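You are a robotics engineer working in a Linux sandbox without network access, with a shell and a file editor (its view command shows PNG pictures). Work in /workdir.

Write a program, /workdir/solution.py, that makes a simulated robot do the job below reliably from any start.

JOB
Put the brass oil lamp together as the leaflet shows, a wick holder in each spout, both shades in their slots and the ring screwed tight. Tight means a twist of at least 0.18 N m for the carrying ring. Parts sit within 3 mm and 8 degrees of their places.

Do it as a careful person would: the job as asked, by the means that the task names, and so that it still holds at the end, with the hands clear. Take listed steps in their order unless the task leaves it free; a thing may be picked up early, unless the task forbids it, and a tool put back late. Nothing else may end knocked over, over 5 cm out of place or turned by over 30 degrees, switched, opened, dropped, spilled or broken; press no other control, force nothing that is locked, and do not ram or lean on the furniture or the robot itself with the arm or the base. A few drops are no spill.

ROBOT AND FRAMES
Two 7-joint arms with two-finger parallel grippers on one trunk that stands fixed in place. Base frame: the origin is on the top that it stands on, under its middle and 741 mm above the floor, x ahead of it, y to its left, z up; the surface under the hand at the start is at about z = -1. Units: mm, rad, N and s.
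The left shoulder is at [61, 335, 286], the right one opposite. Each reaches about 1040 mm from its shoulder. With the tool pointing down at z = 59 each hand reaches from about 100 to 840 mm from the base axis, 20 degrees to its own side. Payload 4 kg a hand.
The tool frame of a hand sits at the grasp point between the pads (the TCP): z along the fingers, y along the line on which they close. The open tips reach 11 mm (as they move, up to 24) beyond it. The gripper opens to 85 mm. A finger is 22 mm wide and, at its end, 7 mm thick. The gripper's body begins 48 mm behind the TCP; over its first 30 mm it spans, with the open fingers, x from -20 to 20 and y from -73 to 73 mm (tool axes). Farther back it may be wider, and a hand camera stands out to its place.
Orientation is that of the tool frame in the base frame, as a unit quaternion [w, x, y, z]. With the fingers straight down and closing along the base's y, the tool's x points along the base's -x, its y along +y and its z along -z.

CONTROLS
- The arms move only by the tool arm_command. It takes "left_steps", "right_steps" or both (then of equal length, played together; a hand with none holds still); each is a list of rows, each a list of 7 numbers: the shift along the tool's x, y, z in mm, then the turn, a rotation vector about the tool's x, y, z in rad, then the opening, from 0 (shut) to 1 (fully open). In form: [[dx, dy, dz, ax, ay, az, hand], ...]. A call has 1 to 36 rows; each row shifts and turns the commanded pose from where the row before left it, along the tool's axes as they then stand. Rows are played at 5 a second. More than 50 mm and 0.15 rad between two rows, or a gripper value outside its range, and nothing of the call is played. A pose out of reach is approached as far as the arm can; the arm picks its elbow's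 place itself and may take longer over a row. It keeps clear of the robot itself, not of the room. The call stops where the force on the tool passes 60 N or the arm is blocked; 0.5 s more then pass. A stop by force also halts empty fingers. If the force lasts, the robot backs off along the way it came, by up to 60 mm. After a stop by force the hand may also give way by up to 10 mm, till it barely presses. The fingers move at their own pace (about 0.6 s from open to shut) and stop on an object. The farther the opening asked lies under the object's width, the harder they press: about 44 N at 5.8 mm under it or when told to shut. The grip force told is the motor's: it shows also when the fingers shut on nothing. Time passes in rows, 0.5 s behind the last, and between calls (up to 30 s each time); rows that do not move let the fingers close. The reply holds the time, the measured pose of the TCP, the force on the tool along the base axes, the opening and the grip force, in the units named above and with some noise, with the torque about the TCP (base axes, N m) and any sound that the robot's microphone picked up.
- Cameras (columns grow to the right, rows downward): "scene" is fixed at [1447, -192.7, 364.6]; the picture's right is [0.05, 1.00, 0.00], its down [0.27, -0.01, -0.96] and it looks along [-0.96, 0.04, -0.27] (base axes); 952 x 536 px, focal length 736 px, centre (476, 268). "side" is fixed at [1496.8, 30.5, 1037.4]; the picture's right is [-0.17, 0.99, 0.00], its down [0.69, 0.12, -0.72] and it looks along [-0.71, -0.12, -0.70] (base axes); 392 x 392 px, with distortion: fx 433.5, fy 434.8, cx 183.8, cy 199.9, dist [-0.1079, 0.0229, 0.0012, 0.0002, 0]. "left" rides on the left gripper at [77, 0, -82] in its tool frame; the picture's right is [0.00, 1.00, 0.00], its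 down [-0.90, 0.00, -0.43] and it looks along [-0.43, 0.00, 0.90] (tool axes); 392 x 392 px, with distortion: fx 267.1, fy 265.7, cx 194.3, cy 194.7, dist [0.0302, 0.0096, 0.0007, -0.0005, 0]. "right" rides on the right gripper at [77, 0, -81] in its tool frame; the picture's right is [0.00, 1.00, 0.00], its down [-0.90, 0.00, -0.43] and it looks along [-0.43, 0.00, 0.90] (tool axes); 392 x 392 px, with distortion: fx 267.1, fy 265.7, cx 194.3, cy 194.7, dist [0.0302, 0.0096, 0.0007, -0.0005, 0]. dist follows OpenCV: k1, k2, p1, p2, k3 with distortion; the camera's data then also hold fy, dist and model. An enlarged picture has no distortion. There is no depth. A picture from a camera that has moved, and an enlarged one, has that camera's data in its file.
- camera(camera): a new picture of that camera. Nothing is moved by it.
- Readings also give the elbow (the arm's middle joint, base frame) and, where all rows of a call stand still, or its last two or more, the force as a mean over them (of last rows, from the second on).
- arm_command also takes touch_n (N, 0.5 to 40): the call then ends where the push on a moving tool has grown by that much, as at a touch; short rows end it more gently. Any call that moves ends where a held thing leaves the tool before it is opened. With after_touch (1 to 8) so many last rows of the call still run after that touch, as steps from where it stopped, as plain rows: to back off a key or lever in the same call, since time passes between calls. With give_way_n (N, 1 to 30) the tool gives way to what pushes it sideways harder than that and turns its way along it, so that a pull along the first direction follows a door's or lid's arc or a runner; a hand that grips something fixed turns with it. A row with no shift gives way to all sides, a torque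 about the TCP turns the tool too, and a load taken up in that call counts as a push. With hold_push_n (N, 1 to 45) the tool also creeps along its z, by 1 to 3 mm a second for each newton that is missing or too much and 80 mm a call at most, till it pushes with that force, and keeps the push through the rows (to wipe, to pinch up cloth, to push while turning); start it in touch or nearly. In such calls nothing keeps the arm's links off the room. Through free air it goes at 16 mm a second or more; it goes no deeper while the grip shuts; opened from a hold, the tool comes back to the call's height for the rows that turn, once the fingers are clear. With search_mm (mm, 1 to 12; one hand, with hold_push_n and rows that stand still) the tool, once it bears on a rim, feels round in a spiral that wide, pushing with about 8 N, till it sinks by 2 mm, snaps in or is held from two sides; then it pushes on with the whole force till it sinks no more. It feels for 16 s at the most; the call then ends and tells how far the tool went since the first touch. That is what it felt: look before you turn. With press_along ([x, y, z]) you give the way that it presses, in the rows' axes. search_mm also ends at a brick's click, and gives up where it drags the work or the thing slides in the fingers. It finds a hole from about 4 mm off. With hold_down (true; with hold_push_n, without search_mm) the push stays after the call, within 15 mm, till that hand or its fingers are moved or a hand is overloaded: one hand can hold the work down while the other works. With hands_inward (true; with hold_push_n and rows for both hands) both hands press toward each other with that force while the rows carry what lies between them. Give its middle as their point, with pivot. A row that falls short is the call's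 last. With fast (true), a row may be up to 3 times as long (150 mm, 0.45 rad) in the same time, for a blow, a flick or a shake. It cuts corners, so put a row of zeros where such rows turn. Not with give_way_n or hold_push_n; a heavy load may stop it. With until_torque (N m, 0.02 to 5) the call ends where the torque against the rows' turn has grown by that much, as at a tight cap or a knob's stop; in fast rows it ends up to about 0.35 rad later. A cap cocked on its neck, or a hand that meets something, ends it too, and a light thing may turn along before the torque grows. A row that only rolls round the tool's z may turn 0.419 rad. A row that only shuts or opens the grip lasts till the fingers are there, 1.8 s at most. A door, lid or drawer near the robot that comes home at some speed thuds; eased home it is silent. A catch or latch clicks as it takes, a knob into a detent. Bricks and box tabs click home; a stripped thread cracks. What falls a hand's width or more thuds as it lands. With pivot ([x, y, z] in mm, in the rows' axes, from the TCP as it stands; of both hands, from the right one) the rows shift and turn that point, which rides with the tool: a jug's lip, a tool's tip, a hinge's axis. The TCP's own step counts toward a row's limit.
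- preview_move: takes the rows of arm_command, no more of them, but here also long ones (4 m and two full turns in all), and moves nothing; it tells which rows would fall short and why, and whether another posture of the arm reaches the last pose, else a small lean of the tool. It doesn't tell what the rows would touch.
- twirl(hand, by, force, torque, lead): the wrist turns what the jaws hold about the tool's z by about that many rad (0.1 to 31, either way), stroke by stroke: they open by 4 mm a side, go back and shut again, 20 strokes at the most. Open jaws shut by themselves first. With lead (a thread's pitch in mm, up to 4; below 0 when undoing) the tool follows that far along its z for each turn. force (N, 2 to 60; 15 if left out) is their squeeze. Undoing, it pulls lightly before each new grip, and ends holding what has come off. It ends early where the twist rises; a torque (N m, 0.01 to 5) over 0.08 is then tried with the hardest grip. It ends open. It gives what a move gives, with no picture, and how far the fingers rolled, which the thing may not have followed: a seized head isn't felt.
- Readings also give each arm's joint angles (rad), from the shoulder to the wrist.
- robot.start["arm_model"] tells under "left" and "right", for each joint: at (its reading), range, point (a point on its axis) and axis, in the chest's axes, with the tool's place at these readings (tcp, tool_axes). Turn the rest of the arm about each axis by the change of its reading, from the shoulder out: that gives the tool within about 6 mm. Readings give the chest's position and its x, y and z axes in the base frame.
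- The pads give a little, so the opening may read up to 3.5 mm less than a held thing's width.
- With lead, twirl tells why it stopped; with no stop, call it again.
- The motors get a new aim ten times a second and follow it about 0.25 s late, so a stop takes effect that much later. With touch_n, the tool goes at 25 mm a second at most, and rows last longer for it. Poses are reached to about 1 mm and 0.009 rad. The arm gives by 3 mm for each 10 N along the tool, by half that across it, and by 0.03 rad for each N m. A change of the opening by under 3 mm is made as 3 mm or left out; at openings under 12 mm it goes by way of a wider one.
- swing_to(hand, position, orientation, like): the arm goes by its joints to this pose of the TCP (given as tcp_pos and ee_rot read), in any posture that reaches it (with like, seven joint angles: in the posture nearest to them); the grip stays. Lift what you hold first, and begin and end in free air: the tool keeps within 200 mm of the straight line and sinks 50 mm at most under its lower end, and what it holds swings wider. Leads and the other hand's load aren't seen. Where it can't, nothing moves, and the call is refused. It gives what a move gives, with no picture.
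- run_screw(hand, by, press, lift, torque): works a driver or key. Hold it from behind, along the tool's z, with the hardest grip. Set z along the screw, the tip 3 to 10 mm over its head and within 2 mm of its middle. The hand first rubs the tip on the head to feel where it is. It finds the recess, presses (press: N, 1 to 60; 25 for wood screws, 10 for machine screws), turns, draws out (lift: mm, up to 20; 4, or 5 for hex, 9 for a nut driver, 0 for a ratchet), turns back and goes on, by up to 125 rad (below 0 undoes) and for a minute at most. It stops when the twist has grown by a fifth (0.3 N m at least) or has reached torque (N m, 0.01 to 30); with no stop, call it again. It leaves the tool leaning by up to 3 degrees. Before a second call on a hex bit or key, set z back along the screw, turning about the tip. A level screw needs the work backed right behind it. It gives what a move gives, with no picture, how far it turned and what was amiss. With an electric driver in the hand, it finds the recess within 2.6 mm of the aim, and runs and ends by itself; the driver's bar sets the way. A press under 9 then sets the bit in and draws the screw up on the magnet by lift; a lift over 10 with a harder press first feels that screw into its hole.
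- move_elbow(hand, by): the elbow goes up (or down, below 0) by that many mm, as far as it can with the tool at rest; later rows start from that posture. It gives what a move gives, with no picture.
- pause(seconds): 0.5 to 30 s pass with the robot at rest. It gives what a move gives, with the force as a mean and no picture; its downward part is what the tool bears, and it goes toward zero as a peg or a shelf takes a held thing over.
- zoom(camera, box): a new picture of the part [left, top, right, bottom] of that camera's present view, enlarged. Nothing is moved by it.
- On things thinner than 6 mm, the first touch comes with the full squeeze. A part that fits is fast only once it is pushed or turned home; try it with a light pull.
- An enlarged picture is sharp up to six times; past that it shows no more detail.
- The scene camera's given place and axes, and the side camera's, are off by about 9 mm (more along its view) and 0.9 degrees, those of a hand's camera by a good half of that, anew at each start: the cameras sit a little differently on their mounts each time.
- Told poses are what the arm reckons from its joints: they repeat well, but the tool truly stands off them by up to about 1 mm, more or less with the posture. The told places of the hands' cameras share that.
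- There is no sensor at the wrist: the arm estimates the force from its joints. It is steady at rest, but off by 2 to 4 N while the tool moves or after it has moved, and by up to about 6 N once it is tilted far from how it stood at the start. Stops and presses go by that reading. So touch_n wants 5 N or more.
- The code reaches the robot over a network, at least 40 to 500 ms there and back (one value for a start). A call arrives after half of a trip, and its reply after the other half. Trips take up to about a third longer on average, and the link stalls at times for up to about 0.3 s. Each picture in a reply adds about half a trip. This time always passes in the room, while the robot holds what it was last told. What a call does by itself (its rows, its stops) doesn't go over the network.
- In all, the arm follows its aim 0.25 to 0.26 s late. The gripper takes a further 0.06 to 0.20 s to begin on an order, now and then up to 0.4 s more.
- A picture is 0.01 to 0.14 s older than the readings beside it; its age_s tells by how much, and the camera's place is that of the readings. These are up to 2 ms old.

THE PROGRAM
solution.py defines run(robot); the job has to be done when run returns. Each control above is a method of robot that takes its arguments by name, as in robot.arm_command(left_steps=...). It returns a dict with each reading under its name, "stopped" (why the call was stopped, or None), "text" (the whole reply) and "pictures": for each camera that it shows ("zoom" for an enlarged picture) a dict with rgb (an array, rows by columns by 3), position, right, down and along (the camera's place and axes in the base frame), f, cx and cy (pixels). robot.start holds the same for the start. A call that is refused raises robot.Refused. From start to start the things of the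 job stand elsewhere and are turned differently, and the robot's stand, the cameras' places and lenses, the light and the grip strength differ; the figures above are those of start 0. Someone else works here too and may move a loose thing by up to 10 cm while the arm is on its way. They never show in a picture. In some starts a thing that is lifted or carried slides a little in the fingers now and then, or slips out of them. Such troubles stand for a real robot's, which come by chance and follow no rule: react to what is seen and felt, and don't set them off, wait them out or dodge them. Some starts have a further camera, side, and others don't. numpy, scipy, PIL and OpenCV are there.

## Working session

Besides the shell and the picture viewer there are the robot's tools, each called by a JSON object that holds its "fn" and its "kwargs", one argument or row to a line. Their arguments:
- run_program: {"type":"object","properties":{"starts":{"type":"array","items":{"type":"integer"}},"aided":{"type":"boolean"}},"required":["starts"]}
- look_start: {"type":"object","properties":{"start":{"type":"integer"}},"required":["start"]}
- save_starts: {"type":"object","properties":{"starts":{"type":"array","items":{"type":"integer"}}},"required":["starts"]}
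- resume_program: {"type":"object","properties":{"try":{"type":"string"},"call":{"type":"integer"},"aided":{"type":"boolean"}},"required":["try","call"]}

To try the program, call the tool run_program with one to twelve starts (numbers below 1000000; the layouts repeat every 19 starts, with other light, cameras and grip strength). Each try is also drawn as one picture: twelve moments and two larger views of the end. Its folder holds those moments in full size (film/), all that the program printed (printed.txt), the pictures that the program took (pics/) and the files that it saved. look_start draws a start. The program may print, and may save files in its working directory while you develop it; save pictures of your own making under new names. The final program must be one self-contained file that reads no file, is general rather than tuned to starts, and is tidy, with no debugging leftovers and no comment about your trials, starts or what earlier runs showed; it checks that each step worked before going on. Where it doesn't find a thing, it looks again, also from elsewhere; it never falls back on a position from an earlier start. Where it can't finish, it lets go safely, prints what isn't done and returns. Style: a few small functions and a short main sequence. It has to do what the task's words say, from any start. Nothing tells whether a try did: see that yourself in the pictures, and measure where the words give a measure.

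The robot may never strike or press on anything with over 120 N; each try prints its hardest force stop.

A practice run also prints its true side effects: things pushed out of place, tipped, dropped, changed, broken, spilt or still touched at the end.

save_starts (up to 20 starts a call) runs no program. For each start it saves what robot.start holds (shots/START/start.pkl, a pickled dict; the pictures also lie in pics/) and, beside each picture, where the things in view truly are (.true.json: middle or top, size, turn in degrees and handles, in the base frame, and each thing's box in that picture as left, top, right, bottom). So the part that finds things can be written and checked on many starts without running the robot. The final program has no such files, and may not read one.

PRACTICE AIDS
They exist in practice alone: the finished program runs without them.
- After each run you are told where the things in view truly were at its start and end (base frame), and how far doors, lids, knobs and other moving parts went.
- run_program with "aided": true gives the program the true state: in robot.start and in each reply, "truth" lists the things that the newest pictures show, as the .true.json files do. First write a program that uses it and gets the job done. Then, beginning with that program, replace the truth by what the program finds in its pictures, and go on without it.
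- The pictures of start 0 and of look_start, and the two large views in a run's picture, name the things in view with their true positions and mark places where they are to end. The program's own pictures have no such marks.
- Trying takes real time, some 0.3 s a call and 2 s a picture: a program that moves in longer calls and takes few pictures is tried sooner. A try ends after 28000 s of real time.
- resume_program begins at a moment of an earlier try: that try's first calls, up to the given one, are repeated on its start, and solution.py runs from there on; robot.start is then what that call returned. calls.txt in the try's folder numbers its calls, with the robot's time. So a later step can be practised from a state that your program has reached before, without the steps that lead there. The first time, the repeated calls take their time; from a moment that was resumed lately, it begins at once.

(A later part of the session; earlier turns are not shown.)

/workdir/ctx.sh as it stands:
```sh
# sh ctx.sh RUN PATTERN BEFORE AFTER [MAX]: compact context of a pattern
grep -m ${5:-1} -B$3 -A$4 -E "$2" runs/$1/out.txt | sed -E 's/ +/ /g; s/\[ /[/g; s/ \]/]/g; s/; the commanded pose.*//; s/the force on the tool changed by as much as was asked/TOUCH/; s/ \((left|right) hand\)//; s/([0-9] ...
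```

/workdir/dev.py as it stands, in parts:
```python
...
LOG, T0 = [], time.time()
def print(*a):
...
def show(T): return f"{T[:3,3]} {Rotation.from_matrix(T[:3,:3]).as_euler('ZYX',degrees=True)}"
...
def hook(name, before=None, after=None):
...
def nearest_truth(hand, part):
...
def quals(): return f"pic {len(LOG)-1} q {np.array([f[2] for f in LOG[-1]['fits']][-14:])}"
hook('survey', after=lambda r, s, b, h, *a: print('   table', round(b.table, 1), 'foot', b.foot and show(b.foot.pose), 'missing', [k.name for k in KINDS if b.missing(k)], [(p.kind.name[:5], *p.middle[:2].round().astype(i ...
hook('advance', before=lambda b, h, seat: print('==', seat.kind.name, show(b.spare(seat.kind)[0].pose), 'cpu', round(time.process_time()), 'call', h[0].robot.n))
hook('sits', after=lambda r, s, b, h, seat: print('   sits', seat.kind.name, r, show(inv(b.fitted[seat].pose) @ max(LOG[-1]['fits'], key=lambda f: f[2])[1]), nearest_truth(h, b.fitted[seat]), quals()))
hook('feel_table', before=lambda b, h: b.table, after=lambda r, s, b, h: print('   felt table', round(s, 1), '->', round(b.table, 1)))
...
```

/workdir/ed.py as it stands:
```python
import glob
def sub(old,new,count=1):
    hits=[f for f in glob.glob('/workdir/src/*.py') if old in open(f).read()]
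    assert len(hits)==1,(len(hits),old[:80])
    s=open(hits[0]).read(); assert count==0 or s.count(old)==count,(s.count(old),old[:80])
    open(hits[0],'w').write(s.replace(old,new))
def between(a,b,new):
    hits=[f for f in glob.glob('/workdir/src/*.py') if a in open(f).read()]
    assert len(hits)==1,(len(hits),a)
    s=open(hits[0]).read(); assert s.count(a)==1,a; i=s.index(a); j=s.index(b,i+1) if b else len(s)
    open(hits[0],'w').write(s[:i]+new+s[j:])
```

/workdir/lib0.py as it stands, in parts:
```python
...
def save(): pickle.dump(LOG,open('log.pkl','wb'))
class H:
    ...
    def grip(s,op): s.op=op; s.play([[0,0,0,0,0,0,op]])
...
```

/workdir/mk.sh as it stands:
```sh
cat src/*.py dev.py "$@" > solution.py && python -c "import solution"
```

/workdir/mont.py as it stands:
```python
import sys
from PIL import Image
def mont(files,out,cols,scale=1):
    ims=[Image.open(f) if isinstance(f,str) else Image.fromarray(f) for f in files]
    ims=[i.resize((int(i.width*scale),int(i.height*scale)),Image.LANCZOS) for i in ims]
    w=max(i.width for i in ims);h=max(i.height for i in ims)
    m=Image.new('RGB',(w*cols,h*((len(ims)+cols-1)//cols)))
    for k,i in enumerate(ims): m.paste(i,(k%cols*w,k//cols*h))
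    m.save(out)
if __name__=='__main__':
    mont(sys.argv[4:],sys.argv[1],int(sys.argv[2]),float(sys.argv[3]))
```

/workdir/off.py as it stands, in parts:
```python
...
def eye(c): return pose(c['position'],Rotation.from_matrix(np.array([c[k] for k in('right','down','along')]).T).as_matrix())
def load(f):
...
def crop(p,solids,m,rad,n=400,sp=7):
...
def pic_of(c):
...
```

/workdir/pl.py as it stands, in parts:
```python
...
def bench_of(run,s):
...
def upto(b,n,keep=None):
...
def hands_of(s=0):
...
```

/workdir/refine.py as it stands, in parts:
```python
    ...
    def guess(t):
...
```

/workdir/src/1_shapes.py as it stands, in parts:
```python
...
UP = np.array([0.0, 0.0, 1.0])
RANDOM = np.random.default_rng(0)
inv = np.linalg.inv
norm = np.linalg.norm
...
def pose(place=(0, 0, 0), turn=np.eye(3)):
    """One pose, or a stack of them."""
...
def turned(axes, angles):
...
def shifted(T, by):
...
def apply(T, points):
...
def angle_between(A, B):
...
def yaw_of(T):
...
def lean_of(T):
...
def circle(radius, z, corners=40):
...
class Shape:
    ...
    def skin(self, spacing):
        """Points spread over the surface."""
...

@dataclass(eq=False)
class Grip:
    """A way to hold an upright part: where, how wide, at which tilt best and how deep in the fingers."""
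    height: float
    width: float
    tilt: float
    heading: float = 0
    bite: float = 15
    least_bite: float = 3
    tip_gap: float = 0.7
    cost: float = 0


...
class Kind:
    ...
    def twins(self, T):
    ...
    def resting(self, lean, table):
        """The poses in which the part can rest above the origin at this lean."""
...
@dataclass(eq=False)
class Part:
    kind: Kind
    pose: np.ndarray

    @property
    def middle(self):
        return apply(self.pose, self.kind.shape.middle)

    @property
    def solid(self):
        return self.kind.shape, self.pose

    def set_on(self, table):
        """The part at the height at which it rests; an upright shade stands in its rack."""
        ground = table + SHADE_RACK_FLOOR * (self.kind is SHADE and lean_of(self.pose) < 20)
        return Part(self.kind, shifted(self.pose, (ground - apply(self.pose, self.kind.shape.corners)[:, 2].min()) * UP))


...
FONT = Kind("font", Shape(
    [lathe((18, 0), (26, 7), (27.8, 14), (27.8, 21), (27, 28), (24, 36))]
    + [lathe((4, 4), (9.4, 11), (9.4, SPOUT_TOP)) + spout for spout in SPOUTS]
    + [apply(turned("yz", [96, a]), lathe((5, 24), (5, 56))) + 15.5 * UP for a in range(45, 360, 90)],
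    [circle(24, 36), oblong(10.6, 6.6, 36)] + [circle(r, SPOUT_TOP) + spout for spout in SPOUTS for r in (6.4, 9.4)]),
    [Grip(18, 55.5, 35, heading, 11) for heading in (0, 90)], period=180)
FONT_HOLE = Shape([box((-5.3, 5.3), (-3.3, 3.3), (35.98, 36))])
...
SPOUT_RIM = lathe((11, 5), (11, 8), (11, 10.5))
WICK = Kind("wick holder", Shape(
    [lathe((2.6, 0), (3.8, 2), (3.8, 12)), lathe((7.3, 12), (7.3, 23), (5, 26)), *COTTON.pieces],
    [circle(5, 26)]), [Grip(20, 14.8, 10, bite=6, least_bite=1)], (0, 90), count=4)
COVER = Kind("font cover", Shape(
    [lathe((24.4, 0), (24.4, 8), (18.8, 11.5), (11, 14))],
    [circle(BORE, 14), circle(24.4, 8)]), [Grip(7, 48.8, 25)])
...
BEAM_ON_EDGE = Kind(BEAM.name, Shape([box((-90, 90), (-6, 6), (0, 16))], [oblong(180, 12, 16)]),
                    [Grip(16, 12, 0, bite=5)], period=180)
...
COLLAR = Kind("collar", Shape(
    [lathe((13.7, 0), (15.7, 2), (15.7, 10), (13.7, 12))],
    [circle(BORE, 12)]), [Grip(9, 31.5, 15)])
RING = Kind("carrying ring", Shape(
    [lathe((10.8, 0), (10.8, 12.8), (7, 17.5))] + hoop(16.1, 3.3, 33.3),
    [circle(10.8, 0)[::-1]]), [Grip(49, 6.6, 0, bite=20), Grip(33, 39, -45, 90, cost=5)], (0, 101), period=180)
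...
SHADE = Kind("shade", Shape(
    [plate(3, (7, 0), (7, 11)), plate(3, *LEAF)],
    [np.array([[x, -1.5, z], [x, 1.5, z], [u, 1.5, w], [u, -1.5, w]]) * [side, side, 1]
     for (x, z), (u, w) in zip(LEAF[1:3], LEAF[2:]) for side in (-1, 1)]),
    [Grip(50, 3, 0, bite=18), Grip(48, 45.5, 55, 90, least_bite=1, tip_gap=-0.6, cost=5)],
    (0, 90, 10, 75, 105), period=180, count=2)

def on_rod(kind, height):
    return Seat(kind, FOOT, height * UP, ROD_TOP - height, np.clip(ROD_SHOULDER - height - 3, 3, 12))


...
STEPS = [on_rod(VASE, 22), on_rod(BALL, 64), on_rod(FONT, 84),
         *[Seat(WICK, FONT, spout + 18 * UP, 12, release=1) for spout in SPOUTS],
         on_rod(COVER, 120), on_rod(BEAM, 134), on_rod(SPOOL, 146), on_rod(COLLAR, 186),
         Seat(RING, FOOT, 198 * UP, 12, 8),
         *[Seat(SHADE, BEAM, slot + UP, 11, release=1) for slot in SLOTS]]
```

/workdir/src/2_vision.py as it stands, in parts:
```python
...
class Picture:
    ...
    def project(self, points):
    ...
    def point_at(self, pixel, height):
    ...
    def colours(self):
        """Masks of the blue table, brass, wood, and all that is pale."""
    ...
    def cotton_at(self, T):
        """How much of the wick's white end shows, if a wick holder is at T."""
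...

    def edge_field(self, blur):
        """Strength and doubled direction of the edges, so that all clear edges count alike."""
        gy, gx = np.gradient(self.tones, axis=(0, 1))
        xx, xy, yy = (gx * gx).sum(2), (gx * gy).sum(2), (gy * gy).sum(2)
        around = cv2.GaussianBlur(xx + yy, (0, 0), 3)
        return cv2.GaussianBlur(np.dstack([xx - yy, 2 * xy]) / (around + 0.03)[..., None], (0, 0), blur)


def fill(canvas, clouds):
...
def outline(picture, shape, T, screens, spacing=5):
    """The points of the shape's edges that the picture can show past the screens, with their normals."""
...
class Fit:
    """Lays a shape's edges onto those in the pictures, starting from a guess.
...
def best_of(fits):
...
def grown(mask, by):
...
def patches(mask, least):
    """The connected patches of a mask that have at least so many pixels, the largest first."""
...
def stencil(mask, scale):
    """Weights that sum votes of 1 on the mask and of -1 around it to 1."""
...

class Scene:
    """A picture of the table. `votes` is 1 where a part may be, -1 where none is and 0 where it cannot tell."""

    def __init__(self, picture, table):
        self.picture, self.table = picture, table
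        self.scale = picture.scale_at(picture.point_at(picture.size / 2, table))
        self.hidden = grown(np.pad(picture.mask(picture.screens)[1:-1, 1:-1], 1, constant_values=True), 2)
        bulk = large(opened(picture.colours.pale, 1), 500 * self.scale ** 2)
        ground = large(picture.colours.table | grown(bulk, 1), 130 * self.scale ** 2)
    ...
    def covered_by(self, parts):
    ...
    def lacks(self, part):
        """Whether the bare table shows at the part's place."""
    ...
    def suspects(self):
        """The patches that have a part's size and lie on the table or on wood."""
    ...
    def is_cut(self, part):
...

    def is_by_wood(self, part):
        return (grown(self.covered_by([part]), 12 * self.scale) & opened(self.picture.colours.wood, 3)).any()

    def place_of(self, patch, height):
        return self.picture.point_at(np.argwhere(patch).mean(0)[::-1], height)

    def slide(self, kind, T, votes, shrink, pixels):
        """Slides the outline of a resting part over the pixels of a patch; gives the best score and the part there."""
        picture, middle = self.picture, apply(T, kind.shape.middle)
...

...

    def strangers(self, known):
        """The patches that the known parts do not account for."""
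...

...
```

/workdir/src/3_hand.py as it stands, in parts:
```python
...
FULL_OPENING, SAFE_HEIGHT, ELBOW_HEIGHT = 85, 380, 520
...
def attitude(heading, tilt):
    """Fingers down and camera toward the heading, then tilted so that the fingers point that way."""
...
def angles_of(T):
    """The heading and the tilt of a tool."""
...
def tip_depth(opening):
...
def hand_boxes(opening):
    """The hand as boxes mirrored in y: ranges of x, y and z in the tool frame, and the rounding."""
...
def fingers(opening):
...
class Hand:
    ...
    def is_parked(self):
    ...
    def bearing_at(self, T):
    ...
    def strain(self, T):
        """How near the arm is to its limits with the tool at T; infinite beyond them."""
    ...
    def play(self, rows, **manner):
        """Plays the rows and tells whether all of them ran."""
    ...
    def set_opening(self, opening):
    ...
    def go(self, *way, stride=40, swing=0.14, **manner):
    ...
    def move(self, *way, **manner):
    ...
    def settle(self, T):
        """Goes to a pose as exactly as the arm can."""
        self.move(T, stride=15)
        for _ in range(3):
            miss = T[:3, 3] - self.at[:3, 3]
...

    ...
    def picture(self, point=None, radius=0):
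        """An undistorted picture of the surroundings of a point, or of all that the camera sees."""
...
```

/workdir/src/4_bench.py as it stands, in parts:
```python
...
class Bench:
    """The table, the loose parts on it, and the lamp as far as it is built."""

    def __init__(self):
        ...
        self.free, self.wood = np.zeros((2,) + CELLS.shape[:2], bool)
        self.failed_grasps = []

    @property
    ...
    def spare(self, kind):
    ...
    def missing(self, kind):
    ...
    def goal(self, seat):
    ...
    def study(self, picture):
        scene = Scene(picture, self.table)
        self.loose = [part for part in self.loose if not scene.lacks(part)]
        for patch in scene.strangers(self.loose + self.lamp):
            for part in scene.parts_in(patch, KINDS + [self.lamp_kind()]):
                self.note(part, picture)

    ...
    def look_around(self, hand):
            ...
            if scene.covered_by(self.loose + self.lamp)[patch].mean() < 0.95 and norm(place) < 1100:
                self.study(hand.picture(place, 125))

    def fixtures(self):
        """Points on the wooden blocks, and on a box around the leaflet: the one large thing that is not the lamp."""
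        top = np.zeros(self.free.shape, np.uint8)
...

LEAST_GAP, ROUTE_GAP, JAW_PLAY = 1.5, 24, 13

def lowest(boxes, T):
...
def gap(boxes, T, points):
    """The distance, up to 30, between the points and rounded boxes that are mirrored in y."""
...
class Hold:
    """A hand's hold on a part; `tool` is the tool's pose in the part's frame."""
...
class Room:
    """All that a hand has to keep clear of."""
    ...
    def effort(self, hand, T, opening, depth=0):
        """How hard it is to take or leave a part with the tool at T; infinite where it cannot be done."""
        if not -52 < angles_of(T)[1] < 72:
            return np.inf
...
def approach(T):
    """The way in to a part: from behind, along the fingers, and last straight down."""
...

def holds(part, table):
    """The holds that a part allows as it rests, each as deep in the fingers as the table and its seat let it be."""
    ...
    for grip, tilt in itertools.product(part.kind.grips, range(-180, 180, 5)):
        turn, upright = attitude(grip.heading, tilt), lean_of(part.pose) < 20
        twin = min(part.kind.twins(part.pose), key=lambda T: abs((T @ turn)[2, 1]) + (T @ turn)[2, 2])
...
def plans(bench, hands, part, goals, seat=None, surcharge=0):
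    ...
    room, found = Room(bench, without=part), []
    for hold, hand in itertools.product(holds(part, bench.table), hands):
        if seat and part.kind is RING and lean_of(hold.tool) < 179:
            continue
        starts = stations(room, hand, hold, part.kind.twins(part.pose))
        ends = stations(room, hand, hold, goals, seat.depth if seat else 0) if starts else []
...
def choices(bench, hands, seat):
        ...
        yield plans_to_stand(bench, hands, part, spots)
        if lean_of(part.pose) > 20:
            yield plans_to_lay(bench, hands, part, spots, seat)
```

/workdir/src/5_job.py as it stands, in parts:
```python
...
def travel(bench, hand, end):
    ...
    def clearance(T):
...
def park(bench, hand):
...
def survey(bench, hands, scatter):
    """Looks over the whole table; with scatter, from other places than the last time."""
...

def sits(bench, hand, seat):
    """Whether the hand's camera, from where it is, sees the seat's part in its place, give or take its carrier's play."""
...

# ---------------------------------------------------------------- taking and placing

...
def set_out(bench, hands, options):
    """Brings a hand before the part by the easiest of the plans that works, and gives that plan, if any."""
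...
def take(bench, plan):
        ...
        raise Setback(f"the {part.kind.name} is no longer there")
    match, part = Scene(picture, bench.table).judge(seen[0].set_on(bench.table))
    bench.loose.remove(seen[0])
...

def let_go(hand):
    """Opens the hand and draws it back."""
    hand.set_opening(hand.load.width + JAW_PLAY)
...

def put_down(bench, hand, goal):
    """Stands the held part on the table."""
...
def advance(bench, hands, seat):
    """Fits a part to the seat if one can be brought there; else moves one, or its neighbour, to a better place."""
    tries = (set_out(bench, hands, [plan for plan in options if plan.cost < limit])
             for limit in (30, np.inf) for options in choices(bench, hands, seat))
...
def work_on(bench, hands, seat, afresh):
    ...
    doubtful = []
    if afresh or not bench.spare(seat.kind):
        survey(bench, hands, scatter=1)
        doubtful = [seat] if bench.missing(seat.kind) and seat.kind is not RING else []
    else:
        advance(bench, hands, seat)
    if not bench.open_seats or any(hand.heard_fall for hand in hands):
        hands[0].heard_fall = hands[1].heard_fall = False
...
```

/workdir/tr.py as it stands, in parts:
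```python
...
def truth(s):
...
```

```bash
cd /workdir && cat > /tmp/p7.py <<'E'
import sys; sys.path.insert(0,'/workdir')
from pl import *
R={s:'013' for s in (1,5,6,7,13,2,3,8,9,10,11)}; R.update({s:'015' for s in (4,12,14,15,16,17,18)}); R[0]='012'
if __name__=='__main__':
  for s in range(int(sys.argv[1]),19,2):
    b=bench_of(R[s],s); H=hands_of(s); upto(b,12); room=Room(b); out=[]
    for seat in STEPS[12:]:
        o=''
        for tilt in (-70,-60,-50,-40,40,50,60,70,80):
            h=Hold(SHADE,pose(48*UP)@attitude(90,tilt)@pose((0,0,-20)),45.5); best=np.inf
            for hand in H:
                for T in SHADE.twins(b.goal(seat)):
                    t=T@h.tool; hover=approach(t)[0]
                    if min(room.clearance(hand,x,58) for x in (t,hover))>1.5: best=min(best,max(hand.strain(x) for x in (t,hover)))
            o+='.' if best==np.inf else str(min(int(best),9))
        out.append(o[:4]+'|'+o[4:])
    print(s,*out,end=';  ')
E
python /tmp/p7.py 0 & python /tmp/p7.py 1; wait
```

```text
1 1111|22233 1111|12224;  3 1111|00111 1111|01111;  5 2222|10001 1111|00001;  7 1111|11111 ..22|12...;  9 1111|11111 1111|11111;  11 1111|11111 1111|22222;  13 1111|01112 1111|01112;  15 2222|11222 1111|11111;  17 1111|11111 3221|11232;  0 1111|11112 1111|11111;  2 1111|01122 1111|01122;  4 1111|10000 1111|00001;  6 1111|11111 1111|11111;  8 1111|01122 1111|01112;  10 1111|11111 1111|1111.;  12 ...2|1.... 1111|11122;  14 ..41|35... 1111|11122;  16 1111|11111 1111|00111;  18 ..32|43... ..11|11...;  
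```

```bash
cd /workdir && cat > /tmp/t3.py <<'E'
import sys; sys.path.insert(0,'/workdir')
from off import *
from tr import truth
_,ly=pickle.load(open('/tmp/shades.pkl','rb')); ims=[]
for r,i,c in ly:
    if (r[-2:],i) not in (('12',142),('14',125),('15',148),('15',150),('15',151),('18',95),('18',99),('18',140)): continue
    p=pic_of(c); t=[t for t in c['truth'] if t['name']=='lamp shade' and t['tilt']>30][0]; s=int(r.split('start')[1])
    table=[x for x in truth(s) if 'foot' in x['name']][0]['centre'][2]-105.5
    sc=Scene(p,table); im=p.rgb.astype(np.uint8).copy()
    for q in sc.suspects(): im[q&grown(~q,1.5)]=(255,0,0)
    p.rgb=im; ims.append(crop(p,[],np.array(t['centre']),60,260))
Image.fromarray(np.vstack([np.hstack(ims[i:i+4]) for i in (0,4)])).save('/tmp/m.png')
E
python /tmp/t3.py
```

```text
(no output)
```

View /tmp/m.png

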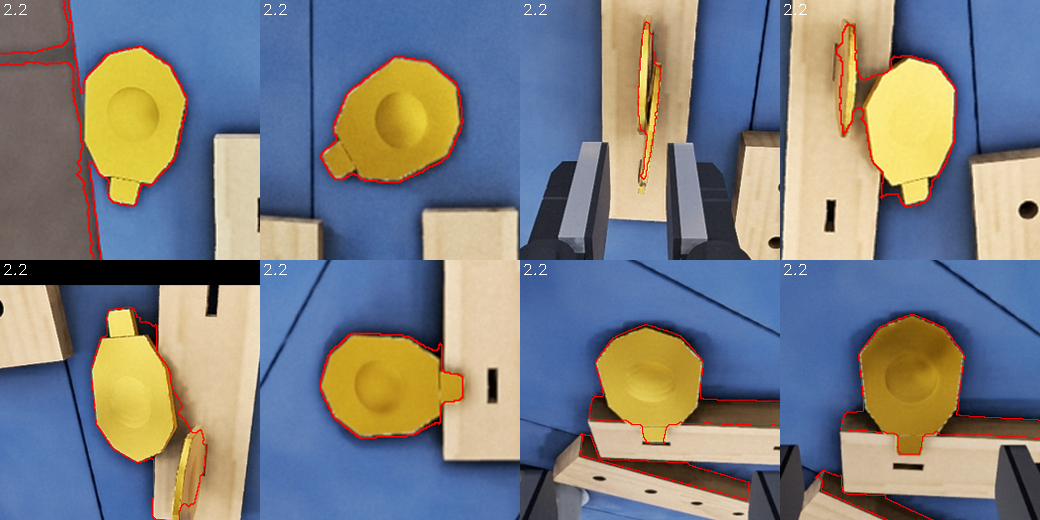

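```bash
cd /workdir && cp -r src /tmp/src_016 && python - <<'E'
import sys; sys.path.insert(0,'/workdir')
from ed import *
between("    def slide(self","    def strangers",'''    def coarse_votes(self):
        shrink = COARSE / self.scale
        return np.pad(cv2.resize(self.votes, None, fx=shrink, fy=shrink, interpolation=cv2.INTER_AREA), (100, 102))

    def likeness(self, part, votes, low, high):
        """How well the part's outline suits the coarse votes, with its middle slid to each pixel from low to high."""
        centred = [self.picture.project(apply(part.pose, piece)) - self.picture.project(part.middle)
                   for piece in part.kind.shape.pieces]
        clouds = [np.clip(cloud * COARSE / self.scale, -90, 90) for cloud in centred]
        half = abs(np.vstack(clouds)).max(0).astype(int) + 5
        mask = np.zeros(2 * half[::-1] + 1, np.uint8)
        fill(mask, [cloud + half for cloud in clouds])
        (left, top), (right, bottom) = low - half + 100, high + half + 101
        return cv2.matchTemplate(votes[top:bottom, left:right], stencil(mask > 0, COARSE), cv2.TM_CCORR)

    def moved_to(self, part, pixel):
        """The part at its height, with its middle at a coarse pixel."""
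        return part.moved_to(self.picture.point_at((pixel + 0.5) * self.scale / COARSE - 0.5, part.middle[2]))

    def slide(self, part, votes, pixels):
        """Slides a resting part over the coarse pixels of a patch; gives the best score and the part there."""
        scores = self.likeness(self.moved_to(part, pixels.mean(0)), votes, pixels.min(0), pixels.max(0))
        _, score, _, best = cv2.minMaxLoc(scores)
        return score, self.moved_to(part, pixels.min(0) + best)

    def rate(self, kind, fit):
        """How well a fitted part matches the picture, from 0 to 1."""
        mask = self.picture.mask([(kind.shape, fit.pose)])
        weights = stencil(mask, self.scale)
        agreement = (weights * self.votes).sum() / max(abs(weights * self.votes).sum(), 0.75)
        right_colour = (self.picture.colours.brass[mask].sum() > 0.15 * mask.sum()) != (kind is COLLAR)
        return right_colour * (0.6 * agreement + 0.4 * fit.quality)

    def match(self, kind, guess):
        """Fits a resting part to the picture; gives how well it matches, and the part."""
        if lean_of(guess) > 20:
            axes, spread = np.eye(3), (1, 1, 5)
        else:
            axes, spread = guess[:3, :3], (3, 1, 4) if kind is SHADE else (0.01, 0.01, 5 * (kind.period > 90))
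        fit = Fit(kind.shape, guess, [self.picture], (2.5, 2.5, 0.3, *spread), axes)
        return self.rate(kind, fit) - 0.02 * (lean_of(guess) > 5), Part(kind, fit.pose)

    def judge(self, part):
        """The best match of a part near its pose, or in one that looks much the same."""
        kind, guesses = part.kind, [part.pose]
        if kind is WICK and not part.is_upright():
            guesses = [max(part.pose, part.pose @ pose(37 * UP) @ turned("y", 180), key=self.picture.cotton_at)]
        elif kind is SHADE and part.is_upright():
            plumb = pose(part.middle) @ turned("z", yaw_of(part.pose))
            guesses = [plumb @ turned("x", lean) @ pose(-kind.shape.middle) for lean in (0, 0, 0, -11, -11, 11, 11)]
        match, part = max((self.match(kind, guess) for guess in guesses), key=first)
        if kind is FONT:
            part.pose = max(part.pose, part.pose @ turned("z", 90),
                            key=lambda T: Fit(FONT_HOLE, T, [self.picture], [0.2] * 6).quality)
        return match, part

    def identify(self, patch, kinds):
        """The part that best explains a patch or a good share of it, if any does."""
        votes = self.coarse_votes()
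        pixels = (np.argwhere(patch)[::1 + patch.sum() // 300, ::-1] * COARSE / self.scale).astype(int)
        span = norm(np.ptp(pixels, axis=0)) / COARSE
        tried = [max((self.slide(Part(kind, T), votes, pixels) for T in kind.resting(lean, self.table)), key=first)
                 for kind in kinds if span > 0.7 * kind.shape.radius for lean in kind.leans]
        judged = [self.judge(part) for score, part in tried if score > max(0.4, max(tried, key=first)[0] - 0.25)]
        found = [(match + 0.3 * self.picture.mask([part.solid])[patch].mean(), part) for match, part in judged
                 if match > 0.66 and (part.kind.shape.radius > 50 or not self.is_cut(part))]
        return max(found, key=first, default=(0, None))[1]

''')
sub('''class Scene:
''','''COARSE = 0.8  # pixels to the mm at which outlines are searched for


class Scene:
''')
s=open('src/2_vision.py').read()+'''

def locate(kind, scenes, place):
    """Finds a part that may lie any way near a place, in scenes from several sides; gives the match and the part."""
    points = place * [1, 1, 0] + np.mgrid[-40:40:1.5, -40:40:1.5, 1:55:3].reshape(3, -1).T + scenes[0].table * UP
    views, tried = [], []
    for scene in scenes:
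        pixels = np.clip(scene.picture.project(points) + 0.5, 0, scene.picture.size - 1) * COARSE // scene.scale
        low, high = pixels.min(0).astype(int), pixels.max(0).astype(int)
        views.append((scene, (scene.coarse_votes(), low, high), tuple((pixels - low).astype(int).T[::-1])))
    for turn in Rotation.random(15 * kind.period + 300, RANDOM).as_matrix():
        part = Part(kind, pose(turn=turn)).moved_to(place)
        scores = sum(scene.likeness(part, *window)[index] for scene, window, index in views)
        tried.append((scores.max(), part.moved_to(points[scores.argmax()])))
    pictures = [scene.picture for scene in scenes]
    guesses = [part.pose for _, part in sorted(tried, key=first)[-20:]]
    for _ in range(2):
        fits = [Fit(kind.shape, guess, pictures, (1.5, 1.5, 3, 7, 7, 5)) for guess in guesses]
        match, fit = max(((np.mean([scene.rate(kind, fit) for scene in scenes]), fit) for fit in fits), key=first)
        guesses = [fit.pose] * 4
    return match, Part(kind, fit.pose)
'''
open('src/2_vision.py','w').write(s)
sub('''    def set_on(self, table):''','''    def is_upright(self):
        return lean_of(self.pose) < 20

    def moved_to(self, place):
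        return Part(self.kind, shifted(self.pose, place - self.middle))

    def set_on(self, table):''')
sub("(self.kind is SHADE and lean_of(self.pose) < 20)","(self.kind is SHADE and self.is_upright())")
sub("attitude(grip.heading, tilt), lean_of(part.pose) < 20","attitude(grip.heading, tilt), part.is_upright()")
sub("        if lean_of(part.pose) > 20:\n            yield plans_to_lay","        if not part.is_upright():\n            yield plans_to_lay")
E
cat > /tmp/t4.py <<'E'
import sys; sys.path.insert(0,'/workdir')
from off import *
from tr import truth
_,ly=pickle.load(open('/tmp/shades.pkl','rb')); ims=[]
for s,ids in ((15,(150,151)),(18,(95,99,140)),(14,(125,131,204))):
    cs=[c for r,i,c in ly if r.endswith(f'start{s}') and i in ids]
    t=[t for t in cs[0]['truth'] if t['name']=='lamp shade' and t['tilt']>30][0]
    table=[x for x in truth(s) if 'foot' in x['name']][0]['centre'][2]-105.5
    sc=[Scene(pic_of(c),table) for c in cs]; t0=time.time()
    m,part=locate(SHADE,sc,np.array(t['centre'])+[12,-9,0])
    print(s,round(m,2),apply(part.pose,34.25*UP)-t['centre'],round(lean_of(part.pose)),t['tilt'],round(yaw_of(part.pose)),t['yaw'],round(time.time()-t0))
    ims+=[crop(x.picture,[part.solid],part.middle,55,240) for x in sc]
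Image.fromarray(np.vstack([np.hstack(ims[i:i+4]) for i in (0,4)])).save('/tmp/m.png')
E
python /tmp/t4.py
```

```text
15 0.7 [-0.06  0.23  0.32] 87 86 -128 -128.0 6
18 0.67 [0.92 1.1  1.26] 103 106 -15 164.0 9
14 0.8 [-0.    0.29 -0.55] 90 90 156 -24.0 9
```

View /tmp/m.png

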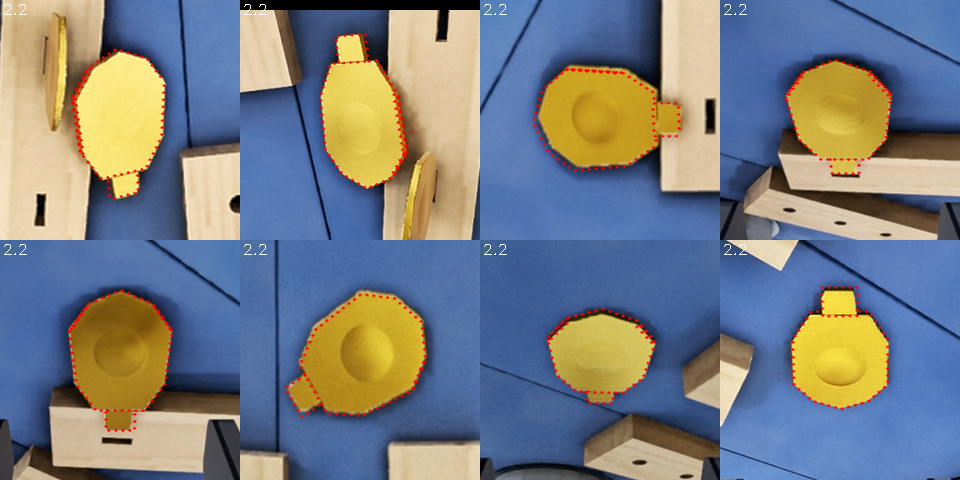

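```bash
cd /workdir && python - <<'E'
import sys; sys.path.insert(0,'/workdir')
from ed import *
# shapes
sub('''    """A way to hold an upright part: where, how wide, at which tilt best and how deep in the fingers."""''',
'''    """A way to hold a part: where, how wide, at which tilt best and how deep; with a roll, by its two ends."""''')
sub('''    heading: float = 0
''','''    heading: float = 0
    roll: float = 0
''')
sub("Grip(18, 55.5, 35, heading, 11)","Grip(18, 55.5, 35, heading, bite=11)")
sub('''    [circle(5, 26)]), [Grip(20, 14.8, 10, bite=6, least_bite=1)], (0, 90), count=4)''','''    [circle(5, 26)]),
    [Grip(20, 14.8, 10, bite=6, least_bite=1)] + [Grip(18.5, 37, 0, 0, roll, 6, cost=20) for roll in (-90, 90)],
    (0, 90), count=4)''')
between("    [Grip(50, 3, 0, bite=18)","\n\ndef on_rod",'''    [Grip(50, 3, 0, bite=18, least_bite=10), Grip(48, 45.5, 75, 90, least_bite=1, tip_gap=-0.6, cost=5)]
    + [Grip(34.2, 68.5, 0, 0, roll, least_bite=1, tip_gap=-0.6, cost=8) for roll in (-90, 90)],
    (0, 90, 10), period=180, count=2)
''')
sub("slot + UP, 11, release=1)","slot + UP, 11)")
sub('''class Part:
    kind: Kind
    pose: np.ndarray
''','''class Part:
    """A part and where it is; `examined` tells that it was seen there from several sides."""
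    kind: Kind
    pose: np.ndarray
    examined: bool = False
''')
sub('''

@dataclass(eq=False)
class Seat:''','''
    def settled(self, table):
        """The same, unless the part lies on top of something."""
        return self.set_on(table) if abs(self.set_on(table).pose - self.pose).max() < 5 else self


@dataclass(eq=False)
class Seat:''')
# vision
between("    def is_by_wood","    def place_of","")
sub("def locate(kind, scenes, place):","def locate(kind, scenes, place, hunches):")
sub("guesses = [part.pose for _, part in sorted(tried, key=first)[-20:]]","guesses = hunches * 3 + [part.pose for _, part in sorted(tried, key=first)[-20:]]")
# bench
sub("        self.failed_grasps = []\n","        self.failed_grasps, self.puzzles = [], []\n")
sub('''    """The table, the loose parts on it, and the lamp as far as it is built."""''','''    """The table, the loose parts on it, and the lamp as far as it is built; puzzles are places of unknown brass."""''')
sub('''        self.loose = [part for part in self.loose if not scene.lacks(part)]
        for patch in scene.strangers(self.loose + self.lamp):
            for part in''','''        self.loose = [part for part in self.loose if not scene.lacks(part)]
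        scene.votes[scene.covered_by([part for part in self.loose if part.examined])] = 0
        for patch in scene.strangers(self.loose + self.lamp):
            for part in''')
sub('''                self.study(hand.picture(place, 125))
''','''                self.study(hand.picture(place, 125))
                unknown = patch & scene.picture.colours.brass & ~grown(scene.covered_by(self.loose + self.lamp), 2)
                self.puzzles += [scene.place_of(rest, self.table + 15) for rest in patches(unknown, 90 * scene.scale ** 2)]
''')
sub("LEAST_GAP, ROUTE_GAP, JAW_PLAY = 1.5, 24, 13","LEAST_GAP, ROUTE_GAP, JAW_PLAY, LEAST_TILT, MOST_TILT = 1.5, 24, 13, -62, 72")
sub("        if not -52 < angles_of(T)[1] < 72:","        if not LEAST_TILT < angles_of(T)[1] < MOST_TILT:")
between("def holds(part","@dataclass(eq=False)\nclass Plan",'''def deepest_hold(room, part, grip, tilt):
    """The hold that has the part as deep in the fingers as the table, its neighbours and its seat allow, if any."""
    plumb, turn = (turned("x", grip.roll) @ attitude(grip.heading, angle) for angle in (0, tilt))
    aim = plumb if grip.roll else turn
    twin = min(part.kind.twins(part.pose), key=lambda T: abs((T @ aim)[2, 1]) + (T @ aim)[2, 2])
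    slant, snug, wide = angles_of(twin @ turn)[1], hand_boxes(grip.width + 3), hand_boxes(grip.width + JAW_PLAY)
    if not (LEAST_TILT < slant < MOST_TILT and is_level(part.kind, twin @ turn)):
        return None
    keep_off = np.vstack([part.kind.shape.skin(5)] + [SPOUT_RIM] * (part.kind is WICK and not grip.roll))
    around = room.points[[] if part.is_upright() else room.tree.query_ball_point(part.middle, 70)]
    for bite, corner in itertools.product(np.arange(grip.bite, grip.least_bite - 0.1, -0.5), (1, 0.5, 0, -0.5)):
        touch = (corner * np.clip(slant / 30, -1, 1) * min(bite - 11, 0), 0, tip_depth(grip.width) - bite)
        tool = pose(grip.height * UP) @ turn @ inv(pose(touch))
        if (lowest(snug, twin @ tool) > room.table + grip.tip_gap and gap(snug, tool, keep_off) > 0
                and gap(wide, twin @ tool, around) > LEAST_GAP):
            return Hold(part.kind, tool, grip.width, abs(tilt - grip.tilt) / 10 + (grip.bite - bite) / 10 + grip.cost)
    return None


def holds(room, part):
    """The holds that a part allows as it rests."""
    def is_worth_trying(grip, tilt):
        if part.is_upright():
            return tilt >= -20 and (tilt % 10 == 0 or abs(tilt - grip.tilt) <= 10)
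        return tilt % 15 == 0 or not grip.roll

    tries = itertools.product(part.kind.grips, range(-180, 180, 5))
    return filter(None, (deepest_hold(room, part, grip, tilt) for grip, tilt in tries if is_worth_trying(grip, tilt)))


def is_level(kind, T):
    """Whether both fingers of a tool at T are low enough for that kind of part."""
    return abs(T[2, 1]) < {BEAM_ON_EDGE: 0.8, SHADE: 0.65}.get(kind, 0.25)


def stations(room, hand, hold, poses, depth=0):
    """The few easiest of these poses of a part, well apart, as (effort, pose) pairs."""
    chosen = []
    rated = [(room.effort(hand, T @ hold.tool, hold.width + JAW_PLAY, depth), T) for T in poses
             if is_level(hold.kind, T @ hold.tool) and lowest(hand_boxes(hold.width), T @ hold.tool) > room.table - 2]
    for effort, T in sorted(rated, key=first):
        if effort < np.inf and all(angle_between(T, other) > 25 for _, other in chosen):
            chosen.append((effort, T))
    return chosen[:5]


''')
sub('''    for hold, hand in itertools.product(holds(part, bench.table), hands):
        if seat and part.kind is RING and lean_of(hold.tool) < 179:
            continue
''','''    for hold, hand in itertools.product(holds(room, part), hands):
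        cannot_spin = seat and part.kind is RING and lean_of(hold.tool) < 179
        if cannot_spin or not any(is_level(part.kind, goal @ hold.tool) for goal in goals):
            continue
''')
# hand
sub("        self.move(T, stride=15)\n        for _ in range(3):","        self.move(T, stride=15, touch_n=9)\n        for _ in range(3):")
# job
between("def sits(bench","# ---------------------------------------------------------------- taking",'''def viewpoints(bench, hand, place):
    """Takes the open hand to one spot after another around a place, and yields at each."""
    for spot in circle(130, SAFE_HEIGHT - 20, 7)[[0, 2, 4, 6, 1, 3, 5]] + place * [1, 1, 0]:
        try:
            travel(bench, hand, shifted(attitude(hand.bearing_at(pose(spot)), 15), spot))
        except Setback:
            continue
        hand.set_opening(FULL_OPENING)
        yield


def examine(bench, hands, kind, place):
    """Looks at a place from several sides to find how a part lies there, which one picture may not tell."""
    above = shifted(attitude(0, 0), place + 300 * UP)
    hand, other = sorted(hands, key=lambda hand: hand.strain(above) + hand.is_parked())
    believed = [part for part in bench.loose if norm(part.middle - place) < 20]
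    park(bench, other)
    scenes = []
    for _ in itertools.islice(viewpoints(bench, hand, place), 3):
        picture = hand.picture(place, kind.shape.radius + 45)
        picture.screens += [part.solid for part in bench.loose + bench.lamp if part not in believed]
        scenes.append(Scene(picture, bench.table))
    match, found = locate(kind, scenes, place, [part.pose for part in believed]) if len(scenes) > 1 else (0, None)
    if match > 0.6:
        bench.loose = [part for part in bench.loose if part not in believed]
        bench.loose.append(Part(kind, scenes[0].judge(found.settled(bench.table))[1].pose, examined=True))


def pose_in_seat(bench, hand, seat):
    """How the seat's part stands, if the camera sees it in its place, give or take its own and its carrier's play."""
    part, axis = bench.fitted[seat], bench.foot.pose
    picture = hand.picture(part.middle, min(part.kind.shape.radius, 70) + 20)
    picture.screens += [other.solid for other in bench.lamp if other is not part]
    seen, whole = (len(outline(picture, *part.solid, screens)[0]) for screens in (picture.screens, []))
    guesses = [axis @ turned("z", play) @ inv(axis) @ part.pose for play in (0, 0, 0, -3, 3, -6, 6)]
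    guesses += [part.pose @ turned("x", lean) for lean in (-6, -6, 6, 6) if part.kind is SHADE]
    fit = best_of(Fit(part.kind.shape, guess, [picture], (1.5, 1.5, 1, 2, 2, 3)) for guess in guesses)
    is_there = (seen > max(0.3 * whole, 25) and fit.quality > 0.65
                and lean_of(fit.pose) < 10 and norm(apply(fit.pose - fit.guess, part.kind.shape.middle)) < 5
                and (part.kind is not WICK or picture.cotton_at(fit.pose) > 0.5))
    return fit.pose if is_there else None


def sits(bench, hand, seat):
    """Whether the camera, from where it is, sees the seat's part in its place; a shade has to show its face."""
    eye = apply(inv(bench.goal(seat)), (hand.at @ hand.mount)[:3, 3])
    return (seat.kind is not SHADE or abs(eye[1]) > 0.2 * norm(eye)) and pose_in_seat(bench, hand, seat) is not None


def inspect(bench, hand, seats):
    """Looks at these seats, if need be from all around, and counts just those as done whose parts are seen there."""
    for seat in seats:
        bench.fitted.setdefault(seat, Part(seat.kind, bench.goal(seat)))
    for _ in itertools.chain([None], viewpoints(bench, hand, bench.foot.middle)):
        seats = [seat for seat in seats if not sits(bench, hand, seat)]
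        if not seats:
            break
    for seat in seats:
        del bench.fitted[seat]


''')
sub("judge(seen[0].set_on(bench.table))","judge(seen[0].settled(bench.table))")
sub('''def put_down(bench''','''def straighten(bench, hand, seat, grasp):
    """Pinches a shade that leans in its slot, so that it stands upright."""
    hover, lifted, _ = approach(grasp)
    for _ in range(3):
        found = pose_in_seat(bench, hand, seat)
        if found is None or lean_of(found) < 3:
            break
        hand.set_opening(28)
        hand.move(lifted, grasp, stride=10, touch_n=8)
        hand.set_opening(0)
        hand.go(shifted(hand.at, -3 * UP), stride=1, touch_n=6)
        hand.set_opening(28)
        hand.move(lifted, hover, stride=15)


def put_down(bench''')
sub('''    let_go(hand)
    if seat.kind is not RING:''','''    by_faces, grasp = hand.load.width == SHADE.grips[0].width, hand.at
    let_go(hand)
    if by_faces:
        straighten(bench, hand, seat, grasp)
    if seat.kind is not RING:''')
sub('''    tries = (set_out(''','''    for part in bench.spare(seat.kind):
        if not part.examined and (part.kind is SHADE or part.kind is WICK and not part.is_upright()):
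            examine(bench, hands, part.kind, part.middle)
    tries = (set_out(''')
sub('''    if afresh or not bench.spare(seat.kind):
        survey(bench, hands, scatter=1)
        doubtful = [seat] if bench.missing(seat.kind) and seat.kind is not RING else []
    else:
        advance(bench, hands, seat)
''','''    while bench.puzzles and not bench.spare(seat.kind):
        place = bench.puzzles.pop()
        if all(norm(place - other) > 30 for other in bench.puzzles + [part.middle for part in bench.loose]):
            examine(bench, hands, seat.kind, place)
    if afresh or not bench.spare(seat.kind):
        survey(bench, hands, scatter=1)
        doubtful = [seat] if bench.missing(seat.kind) and seat.kind is not RING else []
    else:
        advance(bench, hands, seat)
''')
s=open('dev.py').read()
s=s.replace("hook('sits', after=lambda r, s, b, h, seat: print('   sits', seat.kind.name, r,","hook('examine', after=lambda r, s, b, h, k, p: print('   examined', k.name, p, b.loose[-1].examined and show(b.loose[-1].pose), nearest_truth(h[0], b.loose[-1]), 'pic', len(LOG) - 1))\nhook('locate', after=lambda r, s, k, sc, *a: print('   located', len(sc), round(r[0], 2), show(r[1].pose)))\nhook('pose_in_seat', after=lambda r, s, b, h, seat: print('   sits', seat.kind.name, r is not None,")
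s=s.replace("'missing', [k.name","'puzzles', np.round(b.puzzles).tolist(), 'missing', [k.name")
open('dev.py','w').write(s)
E
cat mock.py
```

```text
"""Crude offline robot for smoke tests: python mock.py START [events]; events like drop:3 move:2 (n-th grip)"""
import os,sys; os.environ['OPENBLAS_NUM_THREADS']='1'
import pickle,numpy as np,cv2
sys.path.insert(0,'/workdir'); os.chdir('/workdir')
from tr import truth
import solution as S
from solution import *
NAMES=dict(foot=FOOT,vase=VASE,ball=BALL,wick=WICK,cover=COVER,arm=BEAM,spool=SPOOL,collar=COLLAR,ring=RING)
RODM=Shape([np.vstack([BAR_TOP,BAR_TOP-50*UP]),PIN],ROD.rims)
class Mock:
    class Refused(Exception): pass
    def __init__(s,n,events=()):
        s.start=pickle.load(open(f'/workdir/shots/{n}/start.pkl','rb')); s.parts=[]; s.events=events; s.grips=0; s.t=0; s.turn=0
        tr=truth(n); s.table=[t for t in tr if 'foot' in t['name']][0]['centre'][2]-105
        for t in tr:
            k=FONT if t['name']=='oil font' else SHADE if t['name']=='lamp shade' else next((v for a,v in NAMES.items() if a in t['name'].split() and 'board' not in t['name']),None)
            if k: s.parts.append(Part(k,pose(t['centre'])@turned('z',t['yaw'])@turned('x',min(k.leans,key=lambda l:abs(l-t['tilt'])))).set_on(s.table))
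        s.T={};s.w={};s.mount={};s.held={}
        for h in('left','right'):
            H=Hand(s,h); s.T[h]=H.at; s.mount[h]=H.mount; s.w[h]=85; s.held[h]=None
        s.foot=next(p for p in s.parts if p.kind is FOOT)
    def reply(s,stopped=None,mz=0):
        s.t+=1; r=dict(t=s.t,stopped=stopped,text=stopped or '',pictures={})
        for h,T in s.T.items():
            r.update({h+'_tcp_pos':T[:3,3].tolist(),h+'_ee_rot':np.roll(Rotation.from_matrix(T[:3,:3]).as_quat(),1).tolist(),h+'_ft_force':[0,0,0],h+'_moment':[0,0,.4*(s.turn>1500 and s.held[h] is not None)],h+'_grip_width':s.w[h],h+'_grip_force':30,h+'_joint angles':[0]*7,h+'_elbow':[0,0,700]})
        return r
    def floor(s,p):
        d=norm((p.pose-s.foot.pose)[:2,3])
        z={WICK:102,SHADE:135}.get(p.kind)
        if z and 55<d<80: return s.table+z
        if d<4: return s.table+next(q.place[2] for q in STEPS if q.kind is p.kind)+4*(p.kind is RING and s.turn<100)
        return Part(p.kind,p.pose).set_on(s.table).pose[2,3]
    def put(s,h,T):
        s.T[h]=T
        if s.held[h]: s.held[h][0].pose=T@s.held[h][1]
    def arm_command(s,**k):
        h='left' if 'left_steps' in k else 'right'; assert len(k[h+'_steps'])<=36
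        for r in k[h+'_steps']:
            assert norm(r[:3])<=50 and norm(r[3:6])<=(.419 if not any(r[:5]) else .15) and 0<=r[6]<=1 and all(isinstance(x,(int,float)) for x in r),r
            s.put(h,s.T[h]@pose(r[:3],Rotation.from_rotvec(r[3:6]).as_matrix())); w=r[6]*85
            if s.held[h]:
                p=s.held[h][0]
                if w>s.w[h]+1: p.pose[2,3]=s.floor(p); s.held[h]=None
                elif f'drop:{s.grips}' in s.events and s.T[h][2,3]>130:
                    p.pose=Part(p.kind,pose((500,-100,0))@turned('x',p.kind.leans[-1])).set_on(s.table).pose; s.held[h]=None; s.w[h]=0; return s.reply('the held thing left the tool')
                elif p.pose[2,3]<s.floor(p)-1 and 'touch_n' in k: return s.reply('touch')
                elif 'until_torque' in k:
                    s.turn+=np.degrees(r[5])
                    if s.turn>1500: return s.reply('the torque grew')
            elif 'touch_n' in k and s.T[h][2,3]-tip_depth(0)<s.table and w<1: return s.reply('touch')
            elif w<1 and s.w[h]>1:
                p=min(s.parts,key=lambda p:norm(p.middle-s.T[h][:3,3]))
                if norm(p.middle-s.T[h][:3,3])<40:
                    s.grips+=1; s.held[h]=p,inv(s.T[h])@p.pose; y=np.ptp(apply(s.held[h][1],p.kind.shape.corners)[:,1])
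                    s.w[h]=min((g.width for g in p.kind.grips),key=lambda g:abs(g-y+2))
                    if f'move:{s.grips}' in s.events:
                        for q in s.parts:
                            if q.kind is BALL: q.pose=shifted(q.pose,(0,70,0))
                    if f'lamp:{s.grips}' in s.events:
                        for q in [q for q in s.parts if q.pose[2,3]>15 and q is not p]+[s.foot]: q.pose=shifted(q.pose,(40,50,0))
            if not s.held[h]: s.w[h]=w
        return s.reply()
    def preview_move(s,**k):
        assert len(list(k.values())[0])<=36
        return dict(text='every row is in reach')
    def swing_to(s,hand,position,orientation,like): s.put(hand,pose(position,Rotation.from_quat(np.roll(orientation,-1)).as_matrix())); return s.reply()
    def move_elbow(s,**k): return s.reply()
    def pause(s,**k): return s.reply()
    def zoom(s,camera,box):
        z=640/(box[2]-box[0]); L=s.start['pictures'][camera]
        d=dict(rgb=np.zeros((640,640,3),np.uint8),f=L['f']*z,cx=(L['cx']-box[0])*z,cy=(L['cy']-box[1])*z); im=d['rgb']; im[:]=(60,100,180)
        p=Picture(d,s.T[camera]@s.mount[camera]); e=p.eye[:3,3]
        items=[(q.kind.shape,q.pose,(70,66,66) if q.kind is COLLAR else (255,215,40) if q.kind is FOOT else (170+KINDS.index(q.kind)%3*25,125+KINDS.index(q.kind)%3*25,40)) for i,q in enumerate(s.parts)]+[(RODM,s.foot.pose,(170,130,30))]
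        items.sort(key=lambda a:a[1][2,3]+189*(a[0] is RODM))
        items+=[(PAD_STRIPES,s.T[camera],(150,150,150))]*(s.w[camera]>84)
        px=lambda P:np.round(p.project(P)*16).astype(np.int32)
        for sh,T,c in items:
            for piece in sh.pieces: cv2.fillConvexPoly(im,cv2.convexHull(px(apply(T,piece))),(230,230,230) if piece is COTTON.pieces[0] else c,shift=4)
            for i,r in enumerate(sh.rims):
                r=apply(T,r)
                if np.cross(r[1]-r[0],r[2]-r[1])@(e-r[0])>0:
                    m=np.zeros((640,640),np.uint8); cv2.fillConvexPoly(m,px(r),1,shift=4); im[m>0]=im[m>0]*(.8-.05*(i%4))
        return dict(pictures=dict(zoom=d))
if __name__=='__main__':
    m=Mock(int(sys.argv[1]),sys.argv[2:]); os.makedirs(f'/tmp/mock{sys.argv[1]}',exist_ok=True); os.chdir(f'/tmp/mock{sys.argv[1]}')
    if os.path.exists('out.txt'): os.remove('out.txt')
    S.run(m)
```

```bash
cd /workdir && python - <<'E'
import sys; sys.path.insert(0,'/workdir')
from ed import *
sub('''    def edge_field(self''','''    def right_way_round(self, T):
        """The pose of a wick holder that may as well lie end for end."""
        return max(T, T @ pose(37 * UP) @ turned("y", 180), key=self.cotton_at)

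    def edge_field(self''')
sub('''[max(part.pose, part.pose @ pose(37 * UP) @ turned("y", 180), key=self.picture.cotton_at)]''',"[self.picture.right_way_round(part.pose)]")
sub("        guesses = [fit.pose] * 4\n","        guesses = [pictures[0].right_way_round(fit.pose) if kind is WICK else fit.pose] * 4\n")
sub("scenes[0].judge(found.settled(bench.table))[1].pose","found.settled(bench.table).pose")
s=open('mock.py').read()
s=s.replace("@turned('x',p.kind.leans[-1])).set_on","@eval(os.environ.get('DROP','turned(\"x\",p.kind.leans[:2][-1])'))).set_on")
open('mock.py','w').write(s)
E
sh mk.sh; (timeout 570 python mock.py 6 drop:14 2>&1 | tail -4) & (sleep 3; DROP='turned("y",126)' timeout 560 python mock.py 12 drop:13 2>&1 | tail -4); wait; for s in 6 12; do grep -E "examined|located|plan (shade (fit|aside)|wick.*aside)|real" /tmp/mock$s/out.txt | sed -E 's/ +/ /g' | cut -c1-150; done
```

```text
Setback: the carrying ring does not sit in its place.
The lamp is put together.
 located 3 0.9 [ 90.72 -48.97 4.21] [-21.16 86.01 -95.2 ]
 examined wick holder [ 96.84 -29. 1.39] [ 90.72 -48.97 1.5 ] [-21.16 86.01 -95.2 ] pic 44
 located 3 0.92 [262.3 63.07 1.64] [-35.97 0.09 -0. ]
 examined shade [263.24 64.27 36.39] [262.3 63.07 0.09] [-35.97 0.09 -0. ] pic 97
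 located 3 0.94 [204.5 104.96 1.73] [-35.98 0.01 -0.02]
 examined shade [205.34 106.19 36.38] [204.5 104.96 0.08] [-35.98 0.01 -0.02] pic 100
 plan shade fit 5 right take [144.03 0.09] leave [144.6 0. ] w 3 [ 0. -0. 56.54]
 plan shade fit 5 right take [-35.98 -0.01] leave [-35.42 0. ] w 3 [ 0. -0. 56.54]
real 198 cpu 196
 located 3 0.87 [ 498.98 -100.48 30.54] [-179.97 53.59 -179.93]
 examined carrying ring [ 522.27 -106.79 5.47] [ 498.98 -100.48 29.52] [-179.97 53.59 -179.93] pic 79
```

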